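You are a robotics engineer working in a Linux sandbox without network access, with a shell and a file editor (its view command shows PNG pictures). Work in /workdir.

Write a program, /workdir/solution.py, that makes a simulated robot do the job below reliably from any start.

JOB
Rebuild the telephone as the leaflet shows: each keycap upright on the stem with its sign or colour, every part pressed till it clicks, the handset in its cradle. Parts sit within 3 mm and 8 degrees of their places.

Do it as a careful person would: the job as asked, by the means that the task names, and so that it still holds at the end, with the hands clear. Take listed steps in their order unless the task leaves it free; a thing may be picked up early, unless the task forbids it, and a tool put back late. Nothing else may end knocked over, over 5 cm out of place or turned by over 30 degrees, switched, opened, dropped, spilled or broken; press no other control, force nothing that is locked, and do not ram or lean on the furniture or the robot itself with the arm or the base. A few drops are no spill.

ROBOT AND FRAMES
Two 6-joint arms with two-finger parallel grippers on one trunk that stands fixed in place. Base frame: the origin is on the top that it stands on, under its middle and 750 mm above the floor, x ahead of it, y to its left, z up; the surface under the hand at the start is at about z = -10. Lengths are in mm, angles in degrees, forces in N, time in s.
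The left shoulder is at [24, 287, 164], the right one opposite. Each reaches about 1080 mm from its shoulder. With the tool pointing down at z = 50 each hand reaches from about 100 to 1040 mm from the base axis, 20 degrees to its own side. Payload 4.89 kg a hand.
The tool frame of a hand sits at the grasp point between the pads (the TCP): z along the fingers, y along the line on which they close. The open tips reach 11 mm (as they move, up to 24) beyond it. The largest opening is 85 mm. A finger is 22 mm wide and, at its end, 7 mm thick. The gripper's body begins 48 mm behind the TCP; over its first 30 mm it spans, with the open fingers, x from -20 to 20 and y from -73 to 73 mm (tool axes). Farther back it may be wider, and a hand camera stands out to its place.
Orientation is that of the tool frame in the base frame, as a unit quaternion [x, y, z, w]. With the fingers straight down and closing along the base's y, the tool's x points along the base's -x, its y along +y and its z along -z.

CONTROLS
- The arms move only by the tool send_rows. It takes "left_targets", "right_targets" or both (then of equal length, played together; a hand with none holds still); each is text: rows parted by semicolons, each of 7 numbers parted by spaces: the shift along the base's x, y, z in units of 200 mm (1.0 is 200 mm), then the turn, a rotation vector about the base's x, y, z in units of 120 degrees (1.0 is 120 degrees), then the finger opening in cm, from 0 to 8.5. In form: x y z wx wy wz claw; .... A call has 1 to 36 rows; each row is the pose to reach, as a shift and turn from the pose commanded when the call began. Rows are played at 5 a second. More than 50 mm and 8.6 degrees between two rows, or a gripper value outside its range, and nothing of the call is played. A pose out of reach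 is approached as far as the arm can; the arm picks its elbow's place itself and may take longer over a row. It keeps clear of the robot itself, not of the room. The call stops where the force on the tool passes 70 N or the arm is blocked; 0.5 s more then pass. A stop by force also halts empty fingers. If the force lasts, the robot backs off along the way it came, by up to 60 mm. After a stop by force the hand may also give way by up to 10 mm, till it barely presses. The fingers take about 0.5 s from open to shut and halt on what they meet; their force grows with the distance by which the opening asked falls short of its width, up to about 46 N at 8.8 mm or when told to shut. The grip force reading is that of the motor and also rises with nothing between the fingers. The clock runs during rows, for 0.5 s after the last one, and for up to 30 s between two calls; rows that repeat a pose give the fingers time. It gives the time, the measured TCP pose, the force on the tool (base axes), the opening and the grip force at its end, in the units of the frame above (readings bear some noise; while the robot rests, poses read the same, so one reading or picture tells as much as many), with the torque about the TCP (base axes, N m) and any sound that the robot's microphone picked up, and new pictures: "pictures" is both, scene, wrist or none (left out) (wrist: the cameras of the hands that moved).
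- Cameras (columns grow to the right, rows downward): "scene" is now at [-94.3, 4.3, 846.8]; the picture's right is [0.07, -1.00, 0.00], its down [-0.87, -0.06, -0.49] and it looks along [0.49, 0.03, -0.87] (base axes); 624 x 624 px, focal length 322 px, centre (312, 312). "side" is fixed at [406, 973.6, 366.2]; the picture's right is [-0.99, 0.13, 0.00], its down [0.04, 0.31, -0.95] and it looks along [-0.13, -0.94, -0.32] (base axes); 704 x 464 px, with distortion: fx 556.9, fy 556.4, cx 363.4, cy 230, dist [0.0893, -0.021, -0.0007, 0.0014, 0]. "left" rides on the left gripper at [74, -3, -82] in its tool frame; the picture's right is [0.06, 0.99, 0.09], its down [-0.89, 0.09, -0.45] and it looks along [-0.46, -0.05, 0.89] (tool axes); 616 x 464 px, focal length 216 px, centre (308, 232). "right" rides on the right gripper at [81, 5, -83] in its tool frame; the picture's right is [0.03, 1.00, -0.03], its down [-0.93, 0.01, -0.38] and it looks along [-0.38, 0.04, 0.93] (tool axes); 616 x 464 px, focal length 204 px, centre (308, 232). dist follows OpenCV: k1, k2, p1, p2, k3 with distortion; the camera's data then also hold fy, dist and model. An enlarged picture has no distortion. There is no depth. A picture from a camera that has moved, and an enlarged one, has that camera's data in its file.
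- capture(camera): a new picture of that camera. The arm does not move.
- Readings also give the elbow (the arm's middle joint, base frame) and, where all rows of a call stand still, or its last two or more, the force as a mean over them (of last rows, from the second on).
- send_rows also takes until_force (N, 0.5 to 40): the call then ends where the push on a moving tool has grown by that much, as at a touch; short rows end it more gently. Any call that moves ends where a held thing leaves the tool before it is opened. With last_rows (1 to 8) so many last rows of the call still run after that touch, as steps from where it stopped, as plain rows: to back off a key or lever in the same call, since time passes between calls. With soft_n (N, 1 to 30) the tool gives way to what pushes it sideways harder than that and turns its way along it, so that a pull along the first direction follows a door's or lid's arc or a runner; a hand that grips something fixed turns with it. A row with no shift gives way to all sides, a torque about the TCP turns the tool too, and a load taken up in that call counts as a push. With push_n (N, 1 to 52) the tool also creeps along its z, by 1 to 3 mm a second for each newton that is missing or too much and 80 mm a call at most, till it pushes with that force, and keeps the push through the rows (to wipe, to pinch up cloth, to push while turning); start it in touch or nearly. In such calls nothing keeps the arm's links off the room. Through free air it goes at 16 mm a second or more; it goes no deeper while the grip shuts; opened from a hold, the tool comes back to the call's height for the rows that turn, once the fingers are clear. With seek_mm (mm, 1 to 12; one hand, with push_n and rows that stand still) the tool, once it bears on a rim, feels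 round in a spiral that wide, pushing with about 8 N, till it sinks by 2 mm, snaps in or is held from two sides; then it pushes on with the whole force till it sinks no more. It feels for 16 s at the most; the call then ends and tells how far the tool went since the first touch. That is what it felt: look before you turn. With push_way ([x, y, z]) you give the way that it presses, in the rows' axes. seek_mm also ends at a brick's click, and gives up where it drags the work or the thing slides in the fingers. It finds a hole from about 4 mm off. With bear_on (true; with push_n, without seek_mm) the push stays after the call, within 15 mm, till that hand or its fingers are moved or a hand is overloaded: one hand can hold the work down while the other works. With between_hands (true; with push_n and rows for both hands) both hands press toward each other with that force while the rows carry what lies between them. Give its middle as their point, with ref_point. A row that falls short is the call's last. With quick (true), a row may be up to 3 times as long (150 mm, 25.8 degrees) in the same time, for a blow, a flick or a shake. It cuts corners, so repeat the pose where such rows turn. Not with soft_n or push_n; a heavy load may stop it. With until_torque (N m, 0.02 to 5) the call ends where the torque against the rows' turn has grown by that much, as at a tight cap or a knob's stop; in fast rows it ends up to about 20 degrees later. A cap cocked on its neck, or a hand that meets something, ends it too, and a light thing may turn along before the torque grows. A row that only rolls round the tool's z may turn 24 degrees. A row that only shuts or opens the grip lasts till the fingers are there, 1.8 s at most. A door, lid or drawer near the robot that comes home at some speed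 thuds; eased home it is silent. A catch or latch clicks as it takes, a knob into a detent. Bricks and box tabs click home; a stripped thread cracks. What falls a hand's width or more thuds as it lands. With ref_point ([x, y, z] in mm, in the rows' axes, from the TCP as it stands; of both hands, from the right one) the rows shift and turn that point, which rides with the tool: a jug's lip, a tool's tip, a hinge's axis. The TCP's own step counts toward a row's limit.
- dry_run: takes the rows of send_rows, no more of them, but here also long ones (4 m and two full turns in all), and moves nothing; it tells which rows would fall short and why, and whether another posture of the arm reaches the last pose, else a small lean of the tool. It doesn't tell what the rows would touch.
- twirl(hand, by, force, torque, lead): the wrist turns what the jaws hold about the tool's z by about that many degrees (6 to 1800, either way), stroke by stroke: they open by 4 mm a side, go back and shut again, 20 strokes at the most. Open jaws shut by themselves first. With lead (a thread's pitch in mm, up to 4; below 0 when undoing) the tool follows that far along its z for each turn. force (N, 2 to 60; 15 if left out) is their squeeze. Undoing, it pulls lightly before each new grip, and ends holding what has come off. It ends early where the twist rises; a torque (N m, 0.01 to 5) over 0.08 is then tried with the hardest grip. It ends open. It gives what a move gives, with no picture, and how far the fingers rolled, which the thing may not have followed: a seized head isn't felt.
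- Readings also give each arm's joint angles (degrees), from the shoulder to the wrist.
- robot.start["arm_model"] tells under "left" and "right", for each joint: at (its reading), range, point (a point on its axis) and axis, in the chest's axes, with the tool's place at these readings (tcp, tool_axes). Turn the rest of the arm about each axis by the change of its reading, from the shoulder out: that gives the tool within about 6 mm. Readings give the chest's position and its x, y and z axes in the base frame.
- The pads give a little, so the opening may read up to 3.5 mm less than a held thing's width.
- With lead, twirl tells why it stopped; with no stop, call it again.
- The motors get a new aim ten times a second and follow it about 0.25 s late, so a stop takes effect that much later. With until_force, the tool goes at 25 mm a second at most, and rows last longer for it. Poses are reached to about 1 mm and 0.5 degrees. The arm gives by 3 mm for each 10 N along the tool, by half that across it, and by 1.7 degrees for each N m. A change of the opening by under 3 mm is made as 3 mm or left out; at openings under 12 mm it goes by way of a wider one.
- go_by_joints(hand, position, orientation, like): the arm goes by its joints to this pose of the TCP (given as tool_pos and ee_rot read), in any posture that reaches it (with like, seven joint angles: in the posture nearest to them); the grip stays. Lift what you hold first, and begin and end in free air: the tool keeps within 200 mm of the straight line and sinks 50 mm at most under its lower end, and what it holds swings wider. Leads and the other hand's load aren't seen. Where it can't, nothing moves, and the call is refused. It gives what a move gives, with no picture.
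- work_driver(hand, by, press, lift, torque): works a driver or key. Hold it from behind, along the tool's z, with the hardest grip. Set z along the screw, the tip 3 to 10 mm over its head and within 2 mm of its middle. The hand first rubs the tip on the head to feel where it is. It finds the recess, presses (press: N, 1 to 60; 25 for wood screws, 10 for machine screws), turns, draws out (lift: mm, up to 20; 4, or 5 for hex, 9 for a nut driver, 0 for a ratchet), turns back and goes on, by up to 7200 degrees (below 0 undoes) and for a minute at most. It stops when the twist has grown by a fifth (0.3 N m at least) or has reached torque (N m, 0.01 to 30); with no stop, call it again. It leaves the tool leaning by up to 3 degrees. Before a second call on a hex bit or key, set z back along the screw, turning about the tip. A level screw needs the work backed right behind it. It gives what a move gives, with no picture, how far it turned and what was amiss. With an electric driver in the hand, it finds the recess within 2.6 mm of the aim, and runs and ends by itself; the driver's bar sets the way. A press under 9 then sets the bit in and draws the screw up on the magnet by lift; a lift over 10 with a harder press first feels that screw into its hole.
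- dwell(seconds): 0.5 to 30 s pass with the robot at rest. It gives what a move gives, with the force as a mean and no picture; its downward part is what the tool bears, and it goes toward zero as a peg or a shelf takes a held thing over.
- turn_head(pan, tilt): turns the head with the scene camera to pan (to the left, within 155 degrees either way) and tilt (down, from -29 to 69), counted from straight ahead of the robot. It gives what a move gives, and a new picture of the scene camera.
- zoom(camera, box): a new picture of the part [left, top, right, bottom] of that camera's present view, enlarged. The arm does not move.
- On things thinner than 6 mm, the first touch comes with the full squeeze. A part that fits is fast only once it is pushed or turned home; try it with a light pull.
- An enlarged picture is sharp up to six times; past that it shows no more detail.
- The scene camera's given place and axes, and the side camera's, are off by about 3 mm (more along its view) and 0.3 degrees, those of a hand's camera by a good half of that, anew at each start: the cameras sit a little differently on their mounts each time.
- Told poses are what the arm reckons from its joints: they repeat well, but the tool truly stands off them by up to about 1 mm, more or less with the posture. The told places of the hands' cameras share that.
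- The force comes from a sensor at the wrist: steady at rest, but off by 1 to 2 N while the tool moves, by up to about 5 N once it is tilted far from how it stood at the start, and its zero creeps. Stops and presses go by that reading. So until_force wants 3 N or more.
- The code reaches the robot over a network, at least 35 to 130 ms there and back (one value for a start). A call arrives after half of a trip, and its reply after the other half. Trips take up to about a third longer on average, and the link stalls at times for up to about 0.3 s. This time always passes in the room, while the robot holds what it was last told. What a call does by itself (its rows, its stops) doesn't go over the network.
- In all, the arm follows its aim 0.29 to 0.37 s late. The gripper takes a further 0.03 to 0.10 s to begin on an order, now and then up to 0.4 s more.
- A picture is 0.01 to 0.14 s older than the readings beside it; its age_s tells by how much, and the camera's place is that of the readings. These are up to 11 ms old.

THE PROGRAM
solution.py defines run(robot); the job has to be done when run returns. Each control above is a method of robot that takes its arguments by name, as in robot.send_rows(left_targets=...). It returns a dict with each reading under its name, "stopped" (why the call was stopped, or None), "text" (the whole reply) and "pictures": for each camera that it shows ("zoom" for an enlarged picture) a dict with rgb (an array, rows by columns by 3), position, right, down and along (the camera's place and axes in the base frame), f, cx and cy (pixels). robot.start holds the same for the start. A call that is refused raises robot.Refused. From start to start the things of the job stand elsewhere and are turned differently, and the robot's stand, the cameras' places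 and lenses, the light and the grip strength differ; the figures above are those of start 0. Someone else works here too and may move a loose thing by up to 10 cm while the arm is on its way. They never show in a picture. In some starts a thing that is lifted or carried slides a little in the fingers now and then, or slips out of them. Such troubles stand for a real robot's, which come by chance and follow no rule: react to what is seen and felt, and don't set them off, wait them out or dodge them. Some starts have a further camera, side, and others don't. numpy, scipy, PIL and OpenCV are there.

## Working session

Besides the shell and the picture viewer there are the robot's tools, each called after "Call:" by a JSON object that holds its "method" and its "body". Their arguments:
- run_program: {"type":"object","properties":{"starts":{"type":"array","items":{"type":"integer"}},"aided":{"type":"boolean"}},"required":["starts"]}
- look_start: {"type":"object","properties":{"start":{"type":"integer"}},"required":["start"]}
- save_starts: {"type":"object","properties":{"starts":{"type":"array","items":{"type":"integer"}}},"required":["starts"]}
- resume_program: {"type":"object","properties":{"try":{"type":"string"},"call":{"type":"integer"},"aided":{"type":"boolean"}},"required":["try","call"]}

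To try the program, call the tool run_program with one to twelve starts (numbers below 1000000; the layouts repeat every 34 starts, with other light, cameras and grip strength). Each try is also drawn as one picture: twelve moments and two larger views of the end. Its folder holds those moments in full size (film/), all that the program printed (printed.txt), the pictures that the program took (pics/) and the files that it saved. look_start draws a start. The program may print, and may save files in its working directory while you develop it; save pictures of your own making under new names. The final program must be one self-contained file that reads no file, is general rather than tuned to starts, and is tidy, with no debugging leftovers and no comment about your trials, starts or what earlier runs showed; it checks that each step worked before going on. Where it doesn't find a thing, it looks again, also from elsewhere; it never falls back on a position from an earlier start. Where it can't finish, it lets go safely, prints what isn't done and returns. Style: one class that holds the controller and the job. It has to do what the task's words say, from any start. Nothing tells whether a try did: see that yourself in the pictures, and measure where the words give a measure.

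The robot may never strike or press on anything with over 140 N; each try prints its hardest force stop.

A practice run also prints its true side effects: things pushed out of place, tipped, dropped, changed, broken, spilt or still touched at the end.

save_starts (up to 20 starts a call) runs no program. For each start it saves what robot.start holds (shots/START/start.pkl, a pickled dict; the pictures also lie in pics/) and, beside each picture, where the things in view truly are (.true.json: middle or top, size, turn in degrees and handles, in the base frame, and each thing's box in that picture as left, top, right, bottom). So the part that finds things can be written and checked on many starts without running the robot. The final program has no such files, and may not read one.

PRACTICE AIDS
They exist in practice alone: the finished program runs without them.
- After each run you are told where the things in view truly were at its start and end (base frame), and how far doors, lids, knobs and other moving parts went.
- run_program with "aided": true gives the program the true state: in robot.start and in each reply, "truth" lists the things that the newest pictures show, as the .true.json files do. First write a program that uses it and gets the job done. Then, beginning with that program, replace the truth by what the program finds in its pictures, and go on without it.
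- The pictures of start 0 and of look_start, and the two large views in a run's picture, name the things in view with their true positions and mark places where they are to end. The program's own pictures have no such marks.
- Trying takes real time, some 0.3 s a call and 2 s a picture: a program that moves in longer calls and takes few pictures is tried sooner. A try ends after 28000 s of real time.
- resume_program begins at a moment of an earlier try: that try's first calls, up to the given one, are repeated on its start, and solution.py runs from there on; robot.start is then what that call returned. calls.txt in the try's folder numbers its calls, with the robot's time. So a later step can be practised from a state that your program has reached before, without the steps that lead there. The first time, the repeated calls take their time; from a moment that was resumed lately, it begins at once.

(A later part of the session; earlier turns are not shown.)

```bash
cd /workdir && sed -n 361,700p src/g_job.py; cat dev/trace.py; cat dev/chk.py; cat dev/sub.py; cat dev/ld.py
```

```text
        elif part.name == "face plate":
            pose, certainty = fit_label(self.close_up(top, 100), pose, self.scale, (4, 1.5, 0.8))
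        if certainty < 0.65:
            raise RuntimeError("it has slid in the fingers")
        return inverse(pose) @ self.tool()

    # ------------------------------------------------------------------------------ choosing grips

    def effort(self, hand, stances):
        """Roughly the seconds it takes to bring a hand to these stances."""
        return duration(stances, stances_of(hand, self.aims[hand])) + 8 * (hand != self.hand)

    def shun(self, pose):
        """Note a tool pose at which a step did not work, so that another is tried next."""
        self.bad_stances.append((self.hand, stances_of(self.hand, pose)))

    def aversion(self, hand, stances):
        """A cost for the stances above, at or below those that are shunned."""
        return 20 * sum(duration((stances - bad) * (1, 1, 0, 1, 1, 1), 0) < 0.35
                        for owner, bad in self.bad_stances if owner == hand)

    def hindrance(self, hand, poses, opening, part, lift=raised):
        """A cost for each tool pose: nothing in the open, infinite where the hand does not fit."""
        stances, carried = stances_of(hand, poses), hand_balls(opening)
        way_in = stances_of(hand, [lift(poses, height) for height in (0, CRUISE / 2, CRUISE)])
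        room = clearance(hand, way_in, carried, self.surroundings(hand)).reshape(3, -1).min(axis=0)
        fits = (room > 0) & (clearance(hand, stances, carried, self.work_blocks(part.name)) > 0)
        return np.where(fits, np.maximum(20 - room, 0) + self.aversion(hand, stances), np.inf)

    def best_grip(self, part, pose):
        """The handiest grip on a part.  A direct one reaches its seat, or can roll a tipped one."""
        best, lift = SimpleNamespace(cost=np.inf, direct=False), raised if part.sag else backed
        for (reluctance, yaws, width, shift), hand in itertools.product(part.grips, SIDES):
            if best.cost < reluctance:
                break
            yaws, leans = np.array(list(itertools.product(yaws, LEANS))).T
            grips = np.array([grip_pose(part.hold, *angles, shift) for angles in zip(yaws, leans)])
            taking = stances_of(hand, pose @ grips)
            costs = (reluctance + self.effort(hand, taking)
                     + self.hindrance(hand, pose @ grips, width + GAPE, part, lift))
            if part.pitch:
                onward = np.zeros((1, len(grips)))
                direct = ((yaws % 180 == 0) & np.isin(leans - np.copysign(90, leans), LEANS)
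                          & ((grips[:, 0, 2] < 0) | (part.pitch == 180)))
                costs += np.where(direct, 0, REGRIP + 0.8 * abs(leans))
            else:
                goals = np.array([self.phone @ seat @ grips for seat in part.seats])
                onward = (self.hindrance(hand, goals, width + RELEASE, part).reshape(goals.shape[:2])
                          + duration(taking, stances_of(hand, goals).reshape(len(goals), -1, 6)))
                direct = (onward.min(axis=0) < REGRIP) & (abs(leans) <= 30) & (reluctance < MAKESHIFT)
                costs += np.where(direct, onward.min(axis=0), REGRIP) + 0.8 * abs(leans)
            index = costs.argmin()
            if costs[index] < best.cost:
                best = SimpleNamespace(
                    part=part, hand=hand, grip=grips[index], width=width, lift=lift,
                    cost=costs[index], play=1.8 if reluctance < MAKESHIFT else width / 2,
                    direct=direct[index], seat=part.seats[onward[:, index].argmin()])
        return best

    # ------------------------------------------------------------------------------ handling

    def choose(self, part):
        """The grip to take on a loose part, and the pose from which the hand goes down to it."""
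        pose = self.loose[part.name] = self.resting(self.loose[part.name])
        choice = self.best_grip(part, pose)
        if choice.cost == np.inf:
            raise RuntimeError("no hand can get at it")
        return choice, choice.lift(pose @ choice.grip, CRUISE)

    def approach(self, part):
        """Bring a hand over a part and measure it from there.  Returns the grip to take."""
        seen = None
        for _ in range(8):
            if part.name not in self.loose:
                self.search(part)
            choice, above = self.choose(part)
            distance, angle = gap(above, self.aim)
            if seen == part.name and choice.hand == self.hand and distance < 25 and angle < 12:
                return choice
            self.take_hand(choice.hand)
            self.travel(above, choice.width + GAPE)
            if not (seen := self.measure(part)):
                self.shun(above)
                raise LookupError("it is not where it was")
        raise LookupError("it cannot be made out")

    def resting(self, pose):
        """The same pose at the height of the table or of the deck, whichever is nearer."""
        drops = pose[2, 3] - np.array([self.level, self.phone[2, 3]])
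        return raised(pose, -min(drops, key=abs))

    def pick(self, choice):
        """Close the fingers on a part, measure it between them and lift it."""
        part = choice.part
        goal = self.loose[part.name] @ choice.grip
        above, near = (choice.lift(goal, height) for height in (45, part.height + 3))
        self.go(line(self.aim, above) + line(above, near, 16), choice.width + GAPE)
        if self.send(line(self.aim, goal, 5) + [goal], until_force=8):
            self.shun(goal)
            raise LookupError("the fingers came down on something")
        self.set_fingers(0)
        if abs(self.width - choice.width) > choice.play:
            self.shun(goal)
            self.set_fingers(choice.width + GAPE)
            raise LookupError("the fingers did not close on it squarely")
        self.held, choice.width = choice, self.width
        del self.loose[part.name]
        choice.grip = choice.grip @ frame((inverse(goal) @ self.tool())[:3, 3] * (1, 0, 1))
        if choice.direct:
            choice.grip = self.seen_grip()
        self.lift()

    def lift(self):
        """Raise the held part, after the least shift that brings it out from under the robot."""
        tall, low = self.surroundings(self.hand), self.work_blocks(None)[1:]
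        heights = np.linspace(15, CRUISE + self.held.part.sag, 8)
        carried = self.carried_balls(self.width)

        def cost(start):
            stances = stances_of(self.hand, [start, *(self.held.lift(start, height) for height in heights)])
            return (gap(start, self.aim)[0] / 5
                    + max(8 - clearance(self.hand, stances[1:], carried, tall).min(), 0)
                    + max(-clearance(self.hand, stances[:1], carried, low)[0], 0))

        shifts = [(0, 0, 0), *np.vstack([circle(radius, 1.5, 8) for radius in (10, 20, 30, 45)])]
        start = min((flat(*shift) @ self.aim for shift in shifts), key=cost)
        if gap(start, self.aim)[0] > 1:
            self.send(line(self.aim, start, 10))
        self.send(line(self.aim, self.held.lift(self.aim, heights[-1]), 25))

    def press(self, force):
        """Push down until a click or this force, then take the load off.  Returns whether it clicked."""
        zero = self.upward_force - STIFFNESS * self.height_over(self.aim)
        for _ in range(4):
            missing = force - (self.upward_force - zero)
            if "snap" in self.sounds or missing < 4:
                break
            self.send(line(self.aim, raised(self.aim, -missing / STIFFNESS), 3))
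        self.send(line(self.aim, raised(self.aim, self.height_over(self.aim) - 0.5)))
        return "snap" in self.sounds

    def let_go(self):
        self.held = None
        self.set_fingers(self.width + RELEASE)

    def insert(self):
        """Carry the held part to its seat, push it home and let go."""
        part, seat, grip = self.held.part, self.held.seat, self.held.grip
        height = CRUISE + part.sag - self.scale * DECK_HEIGHT
        aside = flat(*-part.aside * grip[:2, 0])
        self.travel(raised(self.phone @ seat @ aside @ grip, height))
        if gap(self.seen_grip(), grip)[0] > 0.8 or abs(self.width - self.held.width) > 1.2:
            raise RuntimeError("it has slid in the fingers")
        self.track_phone(part)
        goal = self.phone @ seat @ grip
        if part.aside:
            self.travel(raised(goal, height))
        self.sounds = ""
        above = raised(goal, height - 8)
        lowest = raised(goal, 1 if part.clicks else -3)
        self.send(line(self.aim, above) + line(above, lowest, 5), until_force=5)
        clicked = part.clicks and self.height_over(goal) < 15 and self.press(30)
        if not clicked and not (0.4 if part.clicks else -2) < self.height_over(goal) < 3:
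            self.shun(goal)
            raise LookupError("it does not slip onto its seat")
        self.let_go()
        self.rise(max(height, part.height + 15))
        if not clicked or "pop" in self.sounds:
            self.press_from_above(part, seat)
        self.seated[part.name] = seat

    def press_from_above(self, part, seat):
        """Feel with the shut fingers that a part lies on its seat, and press harder than a grip can."""
        poses = self.phone @ seat @ [grip_pose(part.height, yaw, 0) for yaw in range(0, 360, 90)]
        costs = (self.hindrance(self.hand, poses, 0, part)
                 + self.effort(self.hand, stances_of(self.hand, poses)))
        goal = poses[costs.argmin()]
        self.travel(raised(goal, 25), 0)
        self.sounds = ""
        self.send(line(self.aim, raised(goal, -5), 4), until_force=6)
        offset = abs(self.height_over(goal))
        home = offset < 4 and self.press(56) if part.clicks else offset < 2
        self.rise(25)
        if not home:
            raise LookupError("it is not home")

    def lay_down(self):
        """Lower what the hand holds until it touches, and let go."""
        if self.held:
            depth = (self.aim @ inverse(self.held.grip))[2, 3] - self.level + 1
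            self.send(line(self.aim, raised(self.aim, -depth), 3),
                      until_force=12 if self.held.part.sag else 5)
            self.let_go()
            self.rise(CRUISE)

    def set_down(self):
        """Put the held part on a free place of the table, where it is handy to take again."""
        part, grip = self.held.part, self.held.grip
        places = np.array([flat(x, y, self.level, yaw) for x in range(140, 560, 30)
                           for y in range(-510, 511, 30) for yaw in range(0, 360, 45)])
        blocks = self.surroundings(self.hand) + self.work_blocks(part.name)[1:]
        if self.map_in_doubt:
            blocks.append(block(self.phone, self.scale * BODY, 90))
        stances = stances_of(self.hand, places @ grip)
        for place in places[(self.effort(self.hand, stances) + abs(stances[:, 4]) / 20).argsort()]:
            if (distance_to(blocks, apply(place, footprint(part))).min() > 22
                    and self.hindrance(self.hand, place @ grip, self.held.width + GAPE, part)[0] < 10
                    and self.best_grip(part, place).direct):
                break
        else:
            raise RuntimeError("there is no room to put it down")
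        self.travel(raised(place @ grip, CRUISE + part.sag))
        self.loose[part.name] = place
        self.lay_down()

    def stand_up(self, part):
        """Roll what may be this part, tipped over, by quarter turns until it stands upright."""
        handled = False
        for _ in range(8):
            form = next((name for name in reversed(self.loose) if name in part.forms), None)
            if part.name in self.loose or not form or not self.hover(self.loose[form][:3, 3], 150):
                return
            seen = self.measure(self.parts[form])
            if handled and not seen:
                raise LookupError("it has rolled away")
            if seen in part.forms:
                choice, above = self.choose(self.parts[seen])
                self.take_hand(choice.hand)
                self.travel(above, choice.width + GAPE)
                self.pick(choice)
                if choice.direct:
                    choice.grip = rolled(choice.part, choice.grip)
                self.set_down()
                handled = True

    def free_hand(self):
        """Lift the hand clear of the work, and put down what it holds."""
        short = self.cruising_level + FINGERTIP - self.aim[2, 3]
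        if short > 0:
            self.rise(short + 5)
        if self.held:
            self.set_down()

    def take_stock(self):
        """Look at everything if in doubt, and calibrate what is not calibrated yet."""
        if "scene" not in self.cameras:
            self.clear_view()
        if self.map_in_doubt:
            self.survey()
            self.map_in_doubt = False
        for hand in sorted(SIDES, key=lambda hand: -SIDES[hand] * self.phone[1, 3]):
            if hand not in self.corrections:
                self.take_hand(hand)
                self.calibrate_hand_camera()

    def mount(self, name):
        """Bring one part from wherever it lies to its seat."""
        for _ in range(3):
            self.pick(self.approach(self.parts[name]))
            if self.held.direct:
                return self.insert()
            self.set_down()
        raise RuntimeError("no grip on it reaches its seat")

    def clear_view(self):
        """Draw both hands back over the leaflet's top, stand the arms up and look down."""
        for self.hand in SIDES:
            x, _, z = self.aim[:3, 3]
            self.go(line(self.aim, flat(min(480 - x, 0), 0, max(400 - z, 0)) @ self.aim), 20)
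        for self.hand in SIDES:
            self.park()
        self.cameras["scene"] = view_of(self.robot.turn_head(pan=0, tilt=66)["pictures"]["scene"])

    def next_part(self, names):
        """Of the parts of one step, the handiest; one that keeps failing has to wait."""
        def cost(name):
            if name not in self.loose:
                return np.inf
            return self.best_grip(self.parts[name], self.resting(self.loose[name])).cost

        return min(names, key=lambda name: (self.setbacks[name] // 3, cost(name)))

    def work(self):
        """Mount the parts step by step, and take stock anew after each setback."""
        name = "telephone"
        for step in STEPS:
            while missing := [part for part in step if part not in self.seated]:
                try:
                    self.free_hand()
                    self.take_stock()
                    name = self.next_part(missing)
                    self.mount(name)
                    self.bad_stances.clear()
                except self.mishaps as mishap:
                    print(f"{name}: {mishap}")
                    self.setbacks[name] += 1
                    self.map_in_doubt |= isinstance(mishap, LookupError) or self.setbacks[name] > 1
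                    if self.setbacks[name] > PATIENCE:
                        return

    def rebuild(self):
        """Do the job, leave both arms standing clear with empty hands, and report."""
        self.work()
        for action in (self.free_hand, self.lay_down, self.park):
            try:
                action()
            except self.mishaps as mishap:
                print(f"{self.hand} arm: {mishap}")
        missing = [name for step in STEPS for name in step if name not in self.seated]
        print(f"Not mounted: {', '.join(missing)}." if missing else "The telephone is rebuilt.")


def run(robot):
    Rebuilder(robot).rebuild()

# ======== development tracing
import time as _time, pickle as _pickle, traceback as _tb
np.set_printoptions(suppress=True, precision=2, linewidth=200)
_LOG=[]; _T0=_time.time(); _PICS=[]; _N=[0]; _TRUTH={}
def _p(*a):
    _LOG.append(' '.join(str(x) for x in a))
def _f(p): return '(%.1f %.1f %.1f|%.1f)'%(*p[:3,3],yaw_of(p))
def _wrapf(name,show):
    f=globals()[name]
    def g(*a,**k):
        r=f(*a,**k)
        t=show(a,r)
        if t: _p('     ',name,t)
        return r
    globals()[name]=g
_wrapf('fit_outline',lambda a,r: _B[0]._in in('track_phone','seen_grip') and '%s d%s %.2f'%(_f(r[0]),_f(inverse(a[2])@r[0]),r[1]))
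_wrapf('calibrate',lambda a,r: '%s %s phone %s s %.4f level %.2f'%(r[0][:3,3],turn_of(r[0]),_f(r[1]),r[2],r[1][2,3]-32*r[2]))
_wrapf('route',lambda a,r: len(r)>2 and 'via %d'%(len(r)-2))
class _Robot:
    def __init__(s,r): s._r=r; s.start=r.start; s.Refused=r.Refused
    def __getattr__(s,n):
        f=getattr(s._r,n)
        def g(**k):
            _N[0]+=1; r=f(**k)
            for t in r.get('truth') or []: _TRUTH[t['name'].split()[0]]=t
            if n=='send_rows':
                h='left' if 'left_targets' in k else 'right'
                _p('      #%d t=%.1f %s n=%d'%(_N[0],r['t'],h[0],k[h+'_targets'].count(';')+1),r[h+'_tool_pos'],'F',r[h+'_wrist_force'],'w',r[h+'_gripper_width'],r.get('heard') or '',r['stopped'] or '',{q:v for q,v in r.items() if q not in s.start and q not in('truth','heard') and 'allow' not in q and 'so far' not in q and 'mean' not in q} or '')
            return r
        return g
def _wrapm(name,show=lambda s,a,r:''):
    f=getattr(Rebuilder,name)
    def g(s,*a,**k):
        _p('  >',name,*[getattr(x,'name',x) for x in a if isinstance(x,(str,int,float)) or hasattr(x,'name')]); s._in=name
        r=f(s,*a,**k)
        t=show(s,a,r)
        if t: _p('  <',name,t)
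        return r
    setattr(Rebuilder,name,g)
for _n in 'mount insert set_down calibrate_hand_camera search press_from_above park check_hold track_phone press stand_up'.split():
    if hasattr(Rebuilder,_n): _wrapm(_n)
_wrapm('survey',lambda s,a,r:'phone %s s %.3f missing %s %s'%(_f(s.phone),s.scale,[n for n in s.parts if n not in s.loose and n not in s.seated and not s.parts[n].pitch],{n:_f(p) for n,p in s.loose.items()}))
_wrapm('approach',lambda s,a,r:'%s w %.1f lean %.0f cost %.1f direct %s'%(r.hand,r.width,np.degrees(np.arcsin(r.grip[2,0])),r.cost,r.direct))
_wrapm('measure')
_wrapf('examine',lambda a,r: _B[0]._in=='measure' and '%s %s %.3f'%(r[0],_f(r[1]),r[2]))
_wrapf('fit_large',lambda a,r: _B[0]._in=='measure' and '%s %.3f'%(_f(r[0]),r[1]))
_wrapm('pick',lambda s,a,r:'held %s'%_f(inverse(s.held.grip)))
_wrapm('seen_grip',lambda s,a,r:'%s d%.1f'%(_f(inverse(r)),gap(r,s.held.grip)[0]))
_pic=Rebuilder.picture
def _picture(s,c,b):
    v=_pic(s,c,b)
    if c!='scene':
        _PICS.append(dict(n=_N[0],tag=getattr(s,'_in',''),hand=c,rgb=v.rgb,lens=v.lens,pose=v.pose,tool=s.tool(),phone=s.phone,scale=s.scale,level=s.level,held=s.held and (s.held.part.name,s.held.grip),seated=list(s.seated),truth=dict(_TRUTH)))
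        _p('      pic %d #%d'%(len(_PICS)-1,_N[0]))
    return v
Rebuilder.picture=_picture
_print=print
def print(*a):
    if 'rebuilt' in str(a[0]): return
    _dump(); _p('!!!',*a); _print('#%d'%_N[0],*[str(x)[:90] for x in a])
_B=[]
def _dump():
    h=_B[0].held
    _pickle.dump({k:v for k,v in _B[0].__dict__.items() if k not in('robot','cameras','mishaps')}|{'held':h and SimpleNamespace(**{k:v for k,v in vars(h).items() if not callable(v)}),'reading':{k:v for k,v in _B[0].reading.items() if k!='pictures'},'truth':dict(_TRUTH)},open('state%d.pkl'%_N[0],'wb'))
def _main(b): b.rebuild()
def run(robot):
    b=Rebuilder(_Robot(robot)); _B.append(b)
    try: _main(b)
    except Exception: _dump(); _print(_tb.format_exc()[-600:])
    open('log.txt','w').write('\n'.join(_LOG)+'\n')
    for p in _PICS: p['rgb']=cv2.imencode('.png',p['rgb'])[1]
    _pickle.dump(_PICS,open('views.pkl','wb'))
    _print('seated %d t=%.0f real=%.0f cpu=%.0f'%(len(b.seated),b.reading['t'],_time.time()-_T0,_time.process_time()))
exec(open('/workdir/dev/ld.py').read())
for n in pannames(sys.argv[1]):
    v=pan(n); b=fake(0); b.park=lambda:0; b.panorama=lambda *a:v
    t=time.time()
    try: b.survey()
    except LookupError as e: print(n,e); continue
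    print(n,'%.3f/%.3f'%(b.scale,v.scale),''.join(c[0] for c in b.pad_colours),'missing',[k for k,p in b.parts.items() if k not in b.loose and not p.pitch],'forms',[k for k in b.loose if b.parts[k].pitch],'%.0fs'%(time.time()-t))
def sub(f,a,b):
    f='/workdir/'+f
    s=open(f).read(); assert s.count(a)==1,(f,a[:80],s.count(a)); open(f,'w').write(s.replace(a,b))
def redef(f,name,new):
    """replace a function or method by name"""
    import ast
    f='/workdir/'+f; s=open(f).read(); L=s.split('\n')
    n,=[n for n in ast.walk(ast.parse(s)) if isinstance(n,ast.FunctionDef) and n.name==name]
    L[n.lineno-1:n.end_lineno+(not new)]=new.strip('\n').split('\n') if new else []
    open(f,'w').write('\n'.join(L))
G='src/g_job.py'; F='src/f_arms.py'; E='src/e_finding.py'; D='src/d_vision.py'; C='src/c_parts.py'; B='src/b_geometry.py'; A='src/a_head.py'
import glob,pickle,sys,time
sys.path.insert(0,'/workdir/tmp')
from mont import mont
exec(''.join(open(f).read() for f in sorted(glob.glob('/workdir/src/*.py'))))
def load(run):
    return pickle.load(open(f'/workdir/runs/{run}/pics.pkl','rb'))
def bgr(a): return np.ascontiguousarray(np.clip(a,0,255).astype(np.uint8)[...,::-1])
RUNS=['006_start0','006_start10']+['008_start%d'%k for k in (1,2,3,4,6,8,11,12,16,18)]
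def canvas(run):
    import os
    f=f'/workdir/tmp/canvas_{run}.pkl'
    if os.path.exists(f):
        d=pickle.load(open(f,'rb')); return d
    P=load(run); full=[p for p in P if p['tag']=='full'][0]
    C=cv2.resize(full['rgb'],None,fx=6,fy=6,interpolation=cv2.INTER_CUBIC)
    for p in P:
        if p['tag']=='tile':
            A=np.float32([[1,0,full['cx']*6-p['cx']],[0,1,full['cy']*6-p['cy']]]).round()
            cv2.warpAffine(p['rgb'],A,C.shape[1::-1],dst=C,borderMode=cv2.BORDER_TRANSPARENT)
    d=dict(full,rgb=C,f=full['f']*6,cx=full['cx']*6,cy=full['cy']*6)
    return d
def shrink(d,k):
    return dict(d,rgb=cv2.resize(d['rgb'],None,fx=1/k,fy=1/k,interpolation=cv2.INTER_AREA),f=d['f']/k,cx=d['cx']/k,cy=d['cy']/k)
def truth(run):
    import json
    s=int(run.split('start')[1])%34
    T={}
    for f in glob.glob(f'/workdir/shots/{s}/pics/*.true.json'):
        j=json.load(open(f))
        for t in (j if isinstance(j,list) else j['things']): T[t['name'].split()[0]]=t
    return T
COL=dict(table=(90,110,140),neutral=(255,255,255),warm=(255,100,0),blue=(0,0,255),green=(0,200,0),dark=(40,40,40),other=(0,160,160))
def paint(ch): return np.ascontiguousarray(np.rot90(bgr(sum(ch.masks[c][...,None]*np.array(COL[c]) for c in COL))))
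def draw(v,solids,pose,im=None,gain=1,col=(0,255,255)):
    im=bgr(v.rgb*gain) if im is None else im
    pts,_=outline(v,solids,pose,4)
    for u in project(v,apply(pose,pts)).round().astype(int):
        if 0<=u[0]<im.shape[1] and 0<=u[1]<im.shape[0]: im[u[1],u[0]]=col
    return im
def v0(p):
    v=view_of(p); v.pose=v.pose@frame([-1.489,1.499,-0.169],[-0.103,-0.014,-0.136]); return v
np.set_printoptions(suppress=True,precision=2,linewidth=200)
def views(run):
    V=[SimpleNamespace(**p) for p in pickle.load(open(glob.glob(f'/workdir/runs/{run}*/views.pkl' if not run[-1].isdigit() or 'start' not in run else f'/workdir/runs/{run}/views.pkl')[0],'rb'))]
    for v in V: v.rgb=cv2.imdecode(v.rgb,1)
    return V
def fake(s=0):
    return Rebuilder(SimpleNamespace(Refused=ValueError,start=pickle.load(open(f'/workdir/shots/{s}/start.pkl','rb'))))

def state(run,n):
    b=fake(int(run.split('start')[1])%34); b.__dict__.update(pickle.load(open(f'/workdir/runs/{run}/state{n}.pkl','rb'))); return b
_state0=state
def state(run,n):
    b=_state0(run,n); b.parts=catalogue(b.scale,b.pad_colours)
    if b.held: b.held.lift=raised if b.held.part.sag else backed
    return b
import __main__
class Refused(Exception): pass
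__main__.Refused=Refused
import json
def pans(run):
    """all head panoramas of a run, from its pics folder"""
    out=[];cur=[]
    for f in sorted(glob.glob(f'/workdir/runs/{run}/pics/*zoom.json'),key=lambda f:int(f.split('/')[-1].split('_')[0])):
        j=json.load(open(f))
        if j['position'][2]>800 and abs(j['position'][1])<30: cur.append((f,j))
        if len(cur)==18: out.append(cur); cur=[]
    def make(cur):
        ims=[cv2.imread(f[:-4]+'png')[...,::-1] for f,_ in cur]
        return view_of(dict(cur[0][1],rgb=np.vstack([np.hstack(ims[6*k:6*k+6]) for k in range(3)])))
    return [lambda c=c: make(c) for c in out]
def pan(name):
    v=pickle.load(open(f'/workdir/tmp/pans/{name}.pkl','rb')); v.rgb=cv2.imdecode(v.rgb,1); return v
def pannames(pat='*'): return [f.split('/')[-1][:-4] for f in sorted(glob.glob(f'/workdir/tmp/pans/{pat}.pkl'))]
```

```bash
cd /workdir && ls shots | tr '\n' ' '; echo; awk 'length>100 {print FILENAME":"FNR": "$0}' src/[a-c]_*.py src/[d-g]*.py; head -c 300 src/cz_signs.py; python --version; df -h . | tail -1
```

```text
0 1 10 11 12 13 14 15 16 17 18 19 2 3 4 5 6 7 8 9 
src/d_vision.py:119:     """Shift a silhouette to where all its sides show an edge, so that no inner edge misleads a fit."""
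src/d_vision.py:123:     inner, outer = (tones(cv2.remap(view.rgb, np.float32(pixels + step * normals), None, cv2.INTER_LINEAR,
src/e_finding.py:73:     right, left = sorted(min(sides, key=lambda side: side[0][0] + side[1][0]), key=lambda end: end[1])
src/e_finding.py:75:     return flat(*(left + right) / 2, chart.origin[2], np.degrees(np.arctan2(-dx, dy))), np.hypot(dx, dy)
src/e_finding.py:117:     """How far thin light (or dark) strokes stand out whatever the shade, and the ground behind them."""
src/e_finding.py:129:                          fx=density / 5, fy=density / 5, interpolation=cv2.INTER_AREA) for key in keys]
src/e_finding.py:147:     row, column = np.add(np.unravel_index(scores[1:-1, 1:-1].argmax(), np.subtract(scores.shape, 2)), 1)
src/e_finding.py:156:     top = rectify(view, raised(pose, key.height), (14.4 * key.scale, 10.4 * key.scale), 2.5 / key.scale)
src/e_finding.py:160:     return np.std(lightness - slopes @ np.linalg.lstsq(slopes, lightness)[0]) + max(0.3 - ink.max(), 0)
src/e_finding.py:178:         middle = (np.array(ndimage.center_of_mass(LETTERING[key.name])) - (25.5, 35.5)) * key.scale / 5
src/e_finding.py:213:         fit, share = fit_outline(view, part.solids, pose @ flat(yaw=yaw), contrast, (12, 6, 6, 3, 3))
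src/e_finding.py:248:         within, without = (cv2.filter2D(mask, -1, kernel / kernel.sum(), borderType=cv2.BORDER_CONSTANT)
src/e_finding.py:258:     """Make several views of the circuit board agree; only the first camera may set scale and height.
src/e_finding.py:277:             edge_misses(SimpleNamespace(lens=view.lens, pose=view.pose @ fix), edges, place, size / scale)
src/f_arms.py:35:     poses[:, :3, :3] = (swing * Rotation.from_euler("YXZ", stances[:, 3:], degrees=True)).as_matrix()
src/f_arms.py:73:                        link(cuff, 50, cuff, WRIST_OFFSET, 50, 3), link(cuff - 28j, 7, cuff - 28j, 50, 52, 2),
src/f_arms.py:156:         return all(advance(first, second) is second for first, second in itertools.pairwise(stances))
src/f_arms.py:187:     return flat(0, 0, pivot, yaw) @ frame((shift, 0, 0), (0, lean, 0)) @ DOWN @ flat(z=10 - FINGERTIP)
src/f_arms.py:199:     return np.array([flat(*point, yaw) @ frame(turn=(0, lean, 0)) @ DOWN @ flat(-ahead, 0, -distance)
src/g_job.py:70:             rows = [[*(pose[:3, 3] - self.aim[:3, 3]) / 200, *turn_of(pose @ inverse(self.aim)) / 120,
src/g_job.py:100:         blocks = self.surroundings(self.hand) + [block(flat(), [(-2e3,) * 3, (2e3, 2e3, lowest)], 0)]
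src/g_job.py:103:         chain = route(start, end, lambda stances: clearance(self.hand, stances, carried, blocks) - BERTH)
src/g_job.py:148:             blocks += [block(edge @ frame(turn=(0, 26, 0)), [(0, -width / 2, 0), (20, width / 2, 345)], 5),
src/g_job.py:209:         self.corrections[self.hand], self.phone, self.scale = calibrate(views, rough, self.scale, first)
src/g_job.py:216:         """Shift the head camera, and what it has seen, so that it shows the telephone where it is."""
src/g_job.py:233:         mark = self.scale * mark if part.stem is None else self.scale * part.stem + part.seats[0][:3, 3]
src/g_job.py:360:             (certainty, pose), = match_sign(self.close_up(top, 0), [part], pose, 4, np.arange(-2, 2.1, 0.5), 5)
src/g_job.py:408:                 onward = (self.hindrance(hand, goals, width + RELEASE, part).reshape(goals.shape[:2])
src/g_job.py:410:                 direct = (onward.min(axis=0) < REGRIP) & (abs(leans) <= 30) & (reluctance < MAKESHIFT)
src/g_job.py:480:             stances = stances_of(self.hand, [start, *(self.held.lift(start, height) for height in heights)])
src/g_job.py:492:         """Push down until a click or this force, then take the load off.  Returns whether it clicked."""
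src/g_job.py:533:         """Feel with the shut fingers that a part lies on its seat, and press harder than a grip can."""
src/g_job.py:567:                     and self.hindrance(self.hand, place @ grip, self.held.width + GAPE, part)[0] < 10

# The lettering of the keys, in the order of WORDS and DIGITS, at 5 pixels per mm.
LETTERING = dict(zip([*WORDS.values(), *DIGITS], np.unpackbits(np.frombuffer(zlib.decompress(base64.b85decode(
    "c-rlmF^=Ol6oyF<7<N{>g;u<V0~l7Wk{dXki-AQ$h0DD`&O*b5yUY<nV+wbP7Ac|tf*4xjPsx<!^*YITu^0k|Ka554@j"
    "bPython 3.13.15
/dev/vda        252G  6.2G   75G   8% /
```

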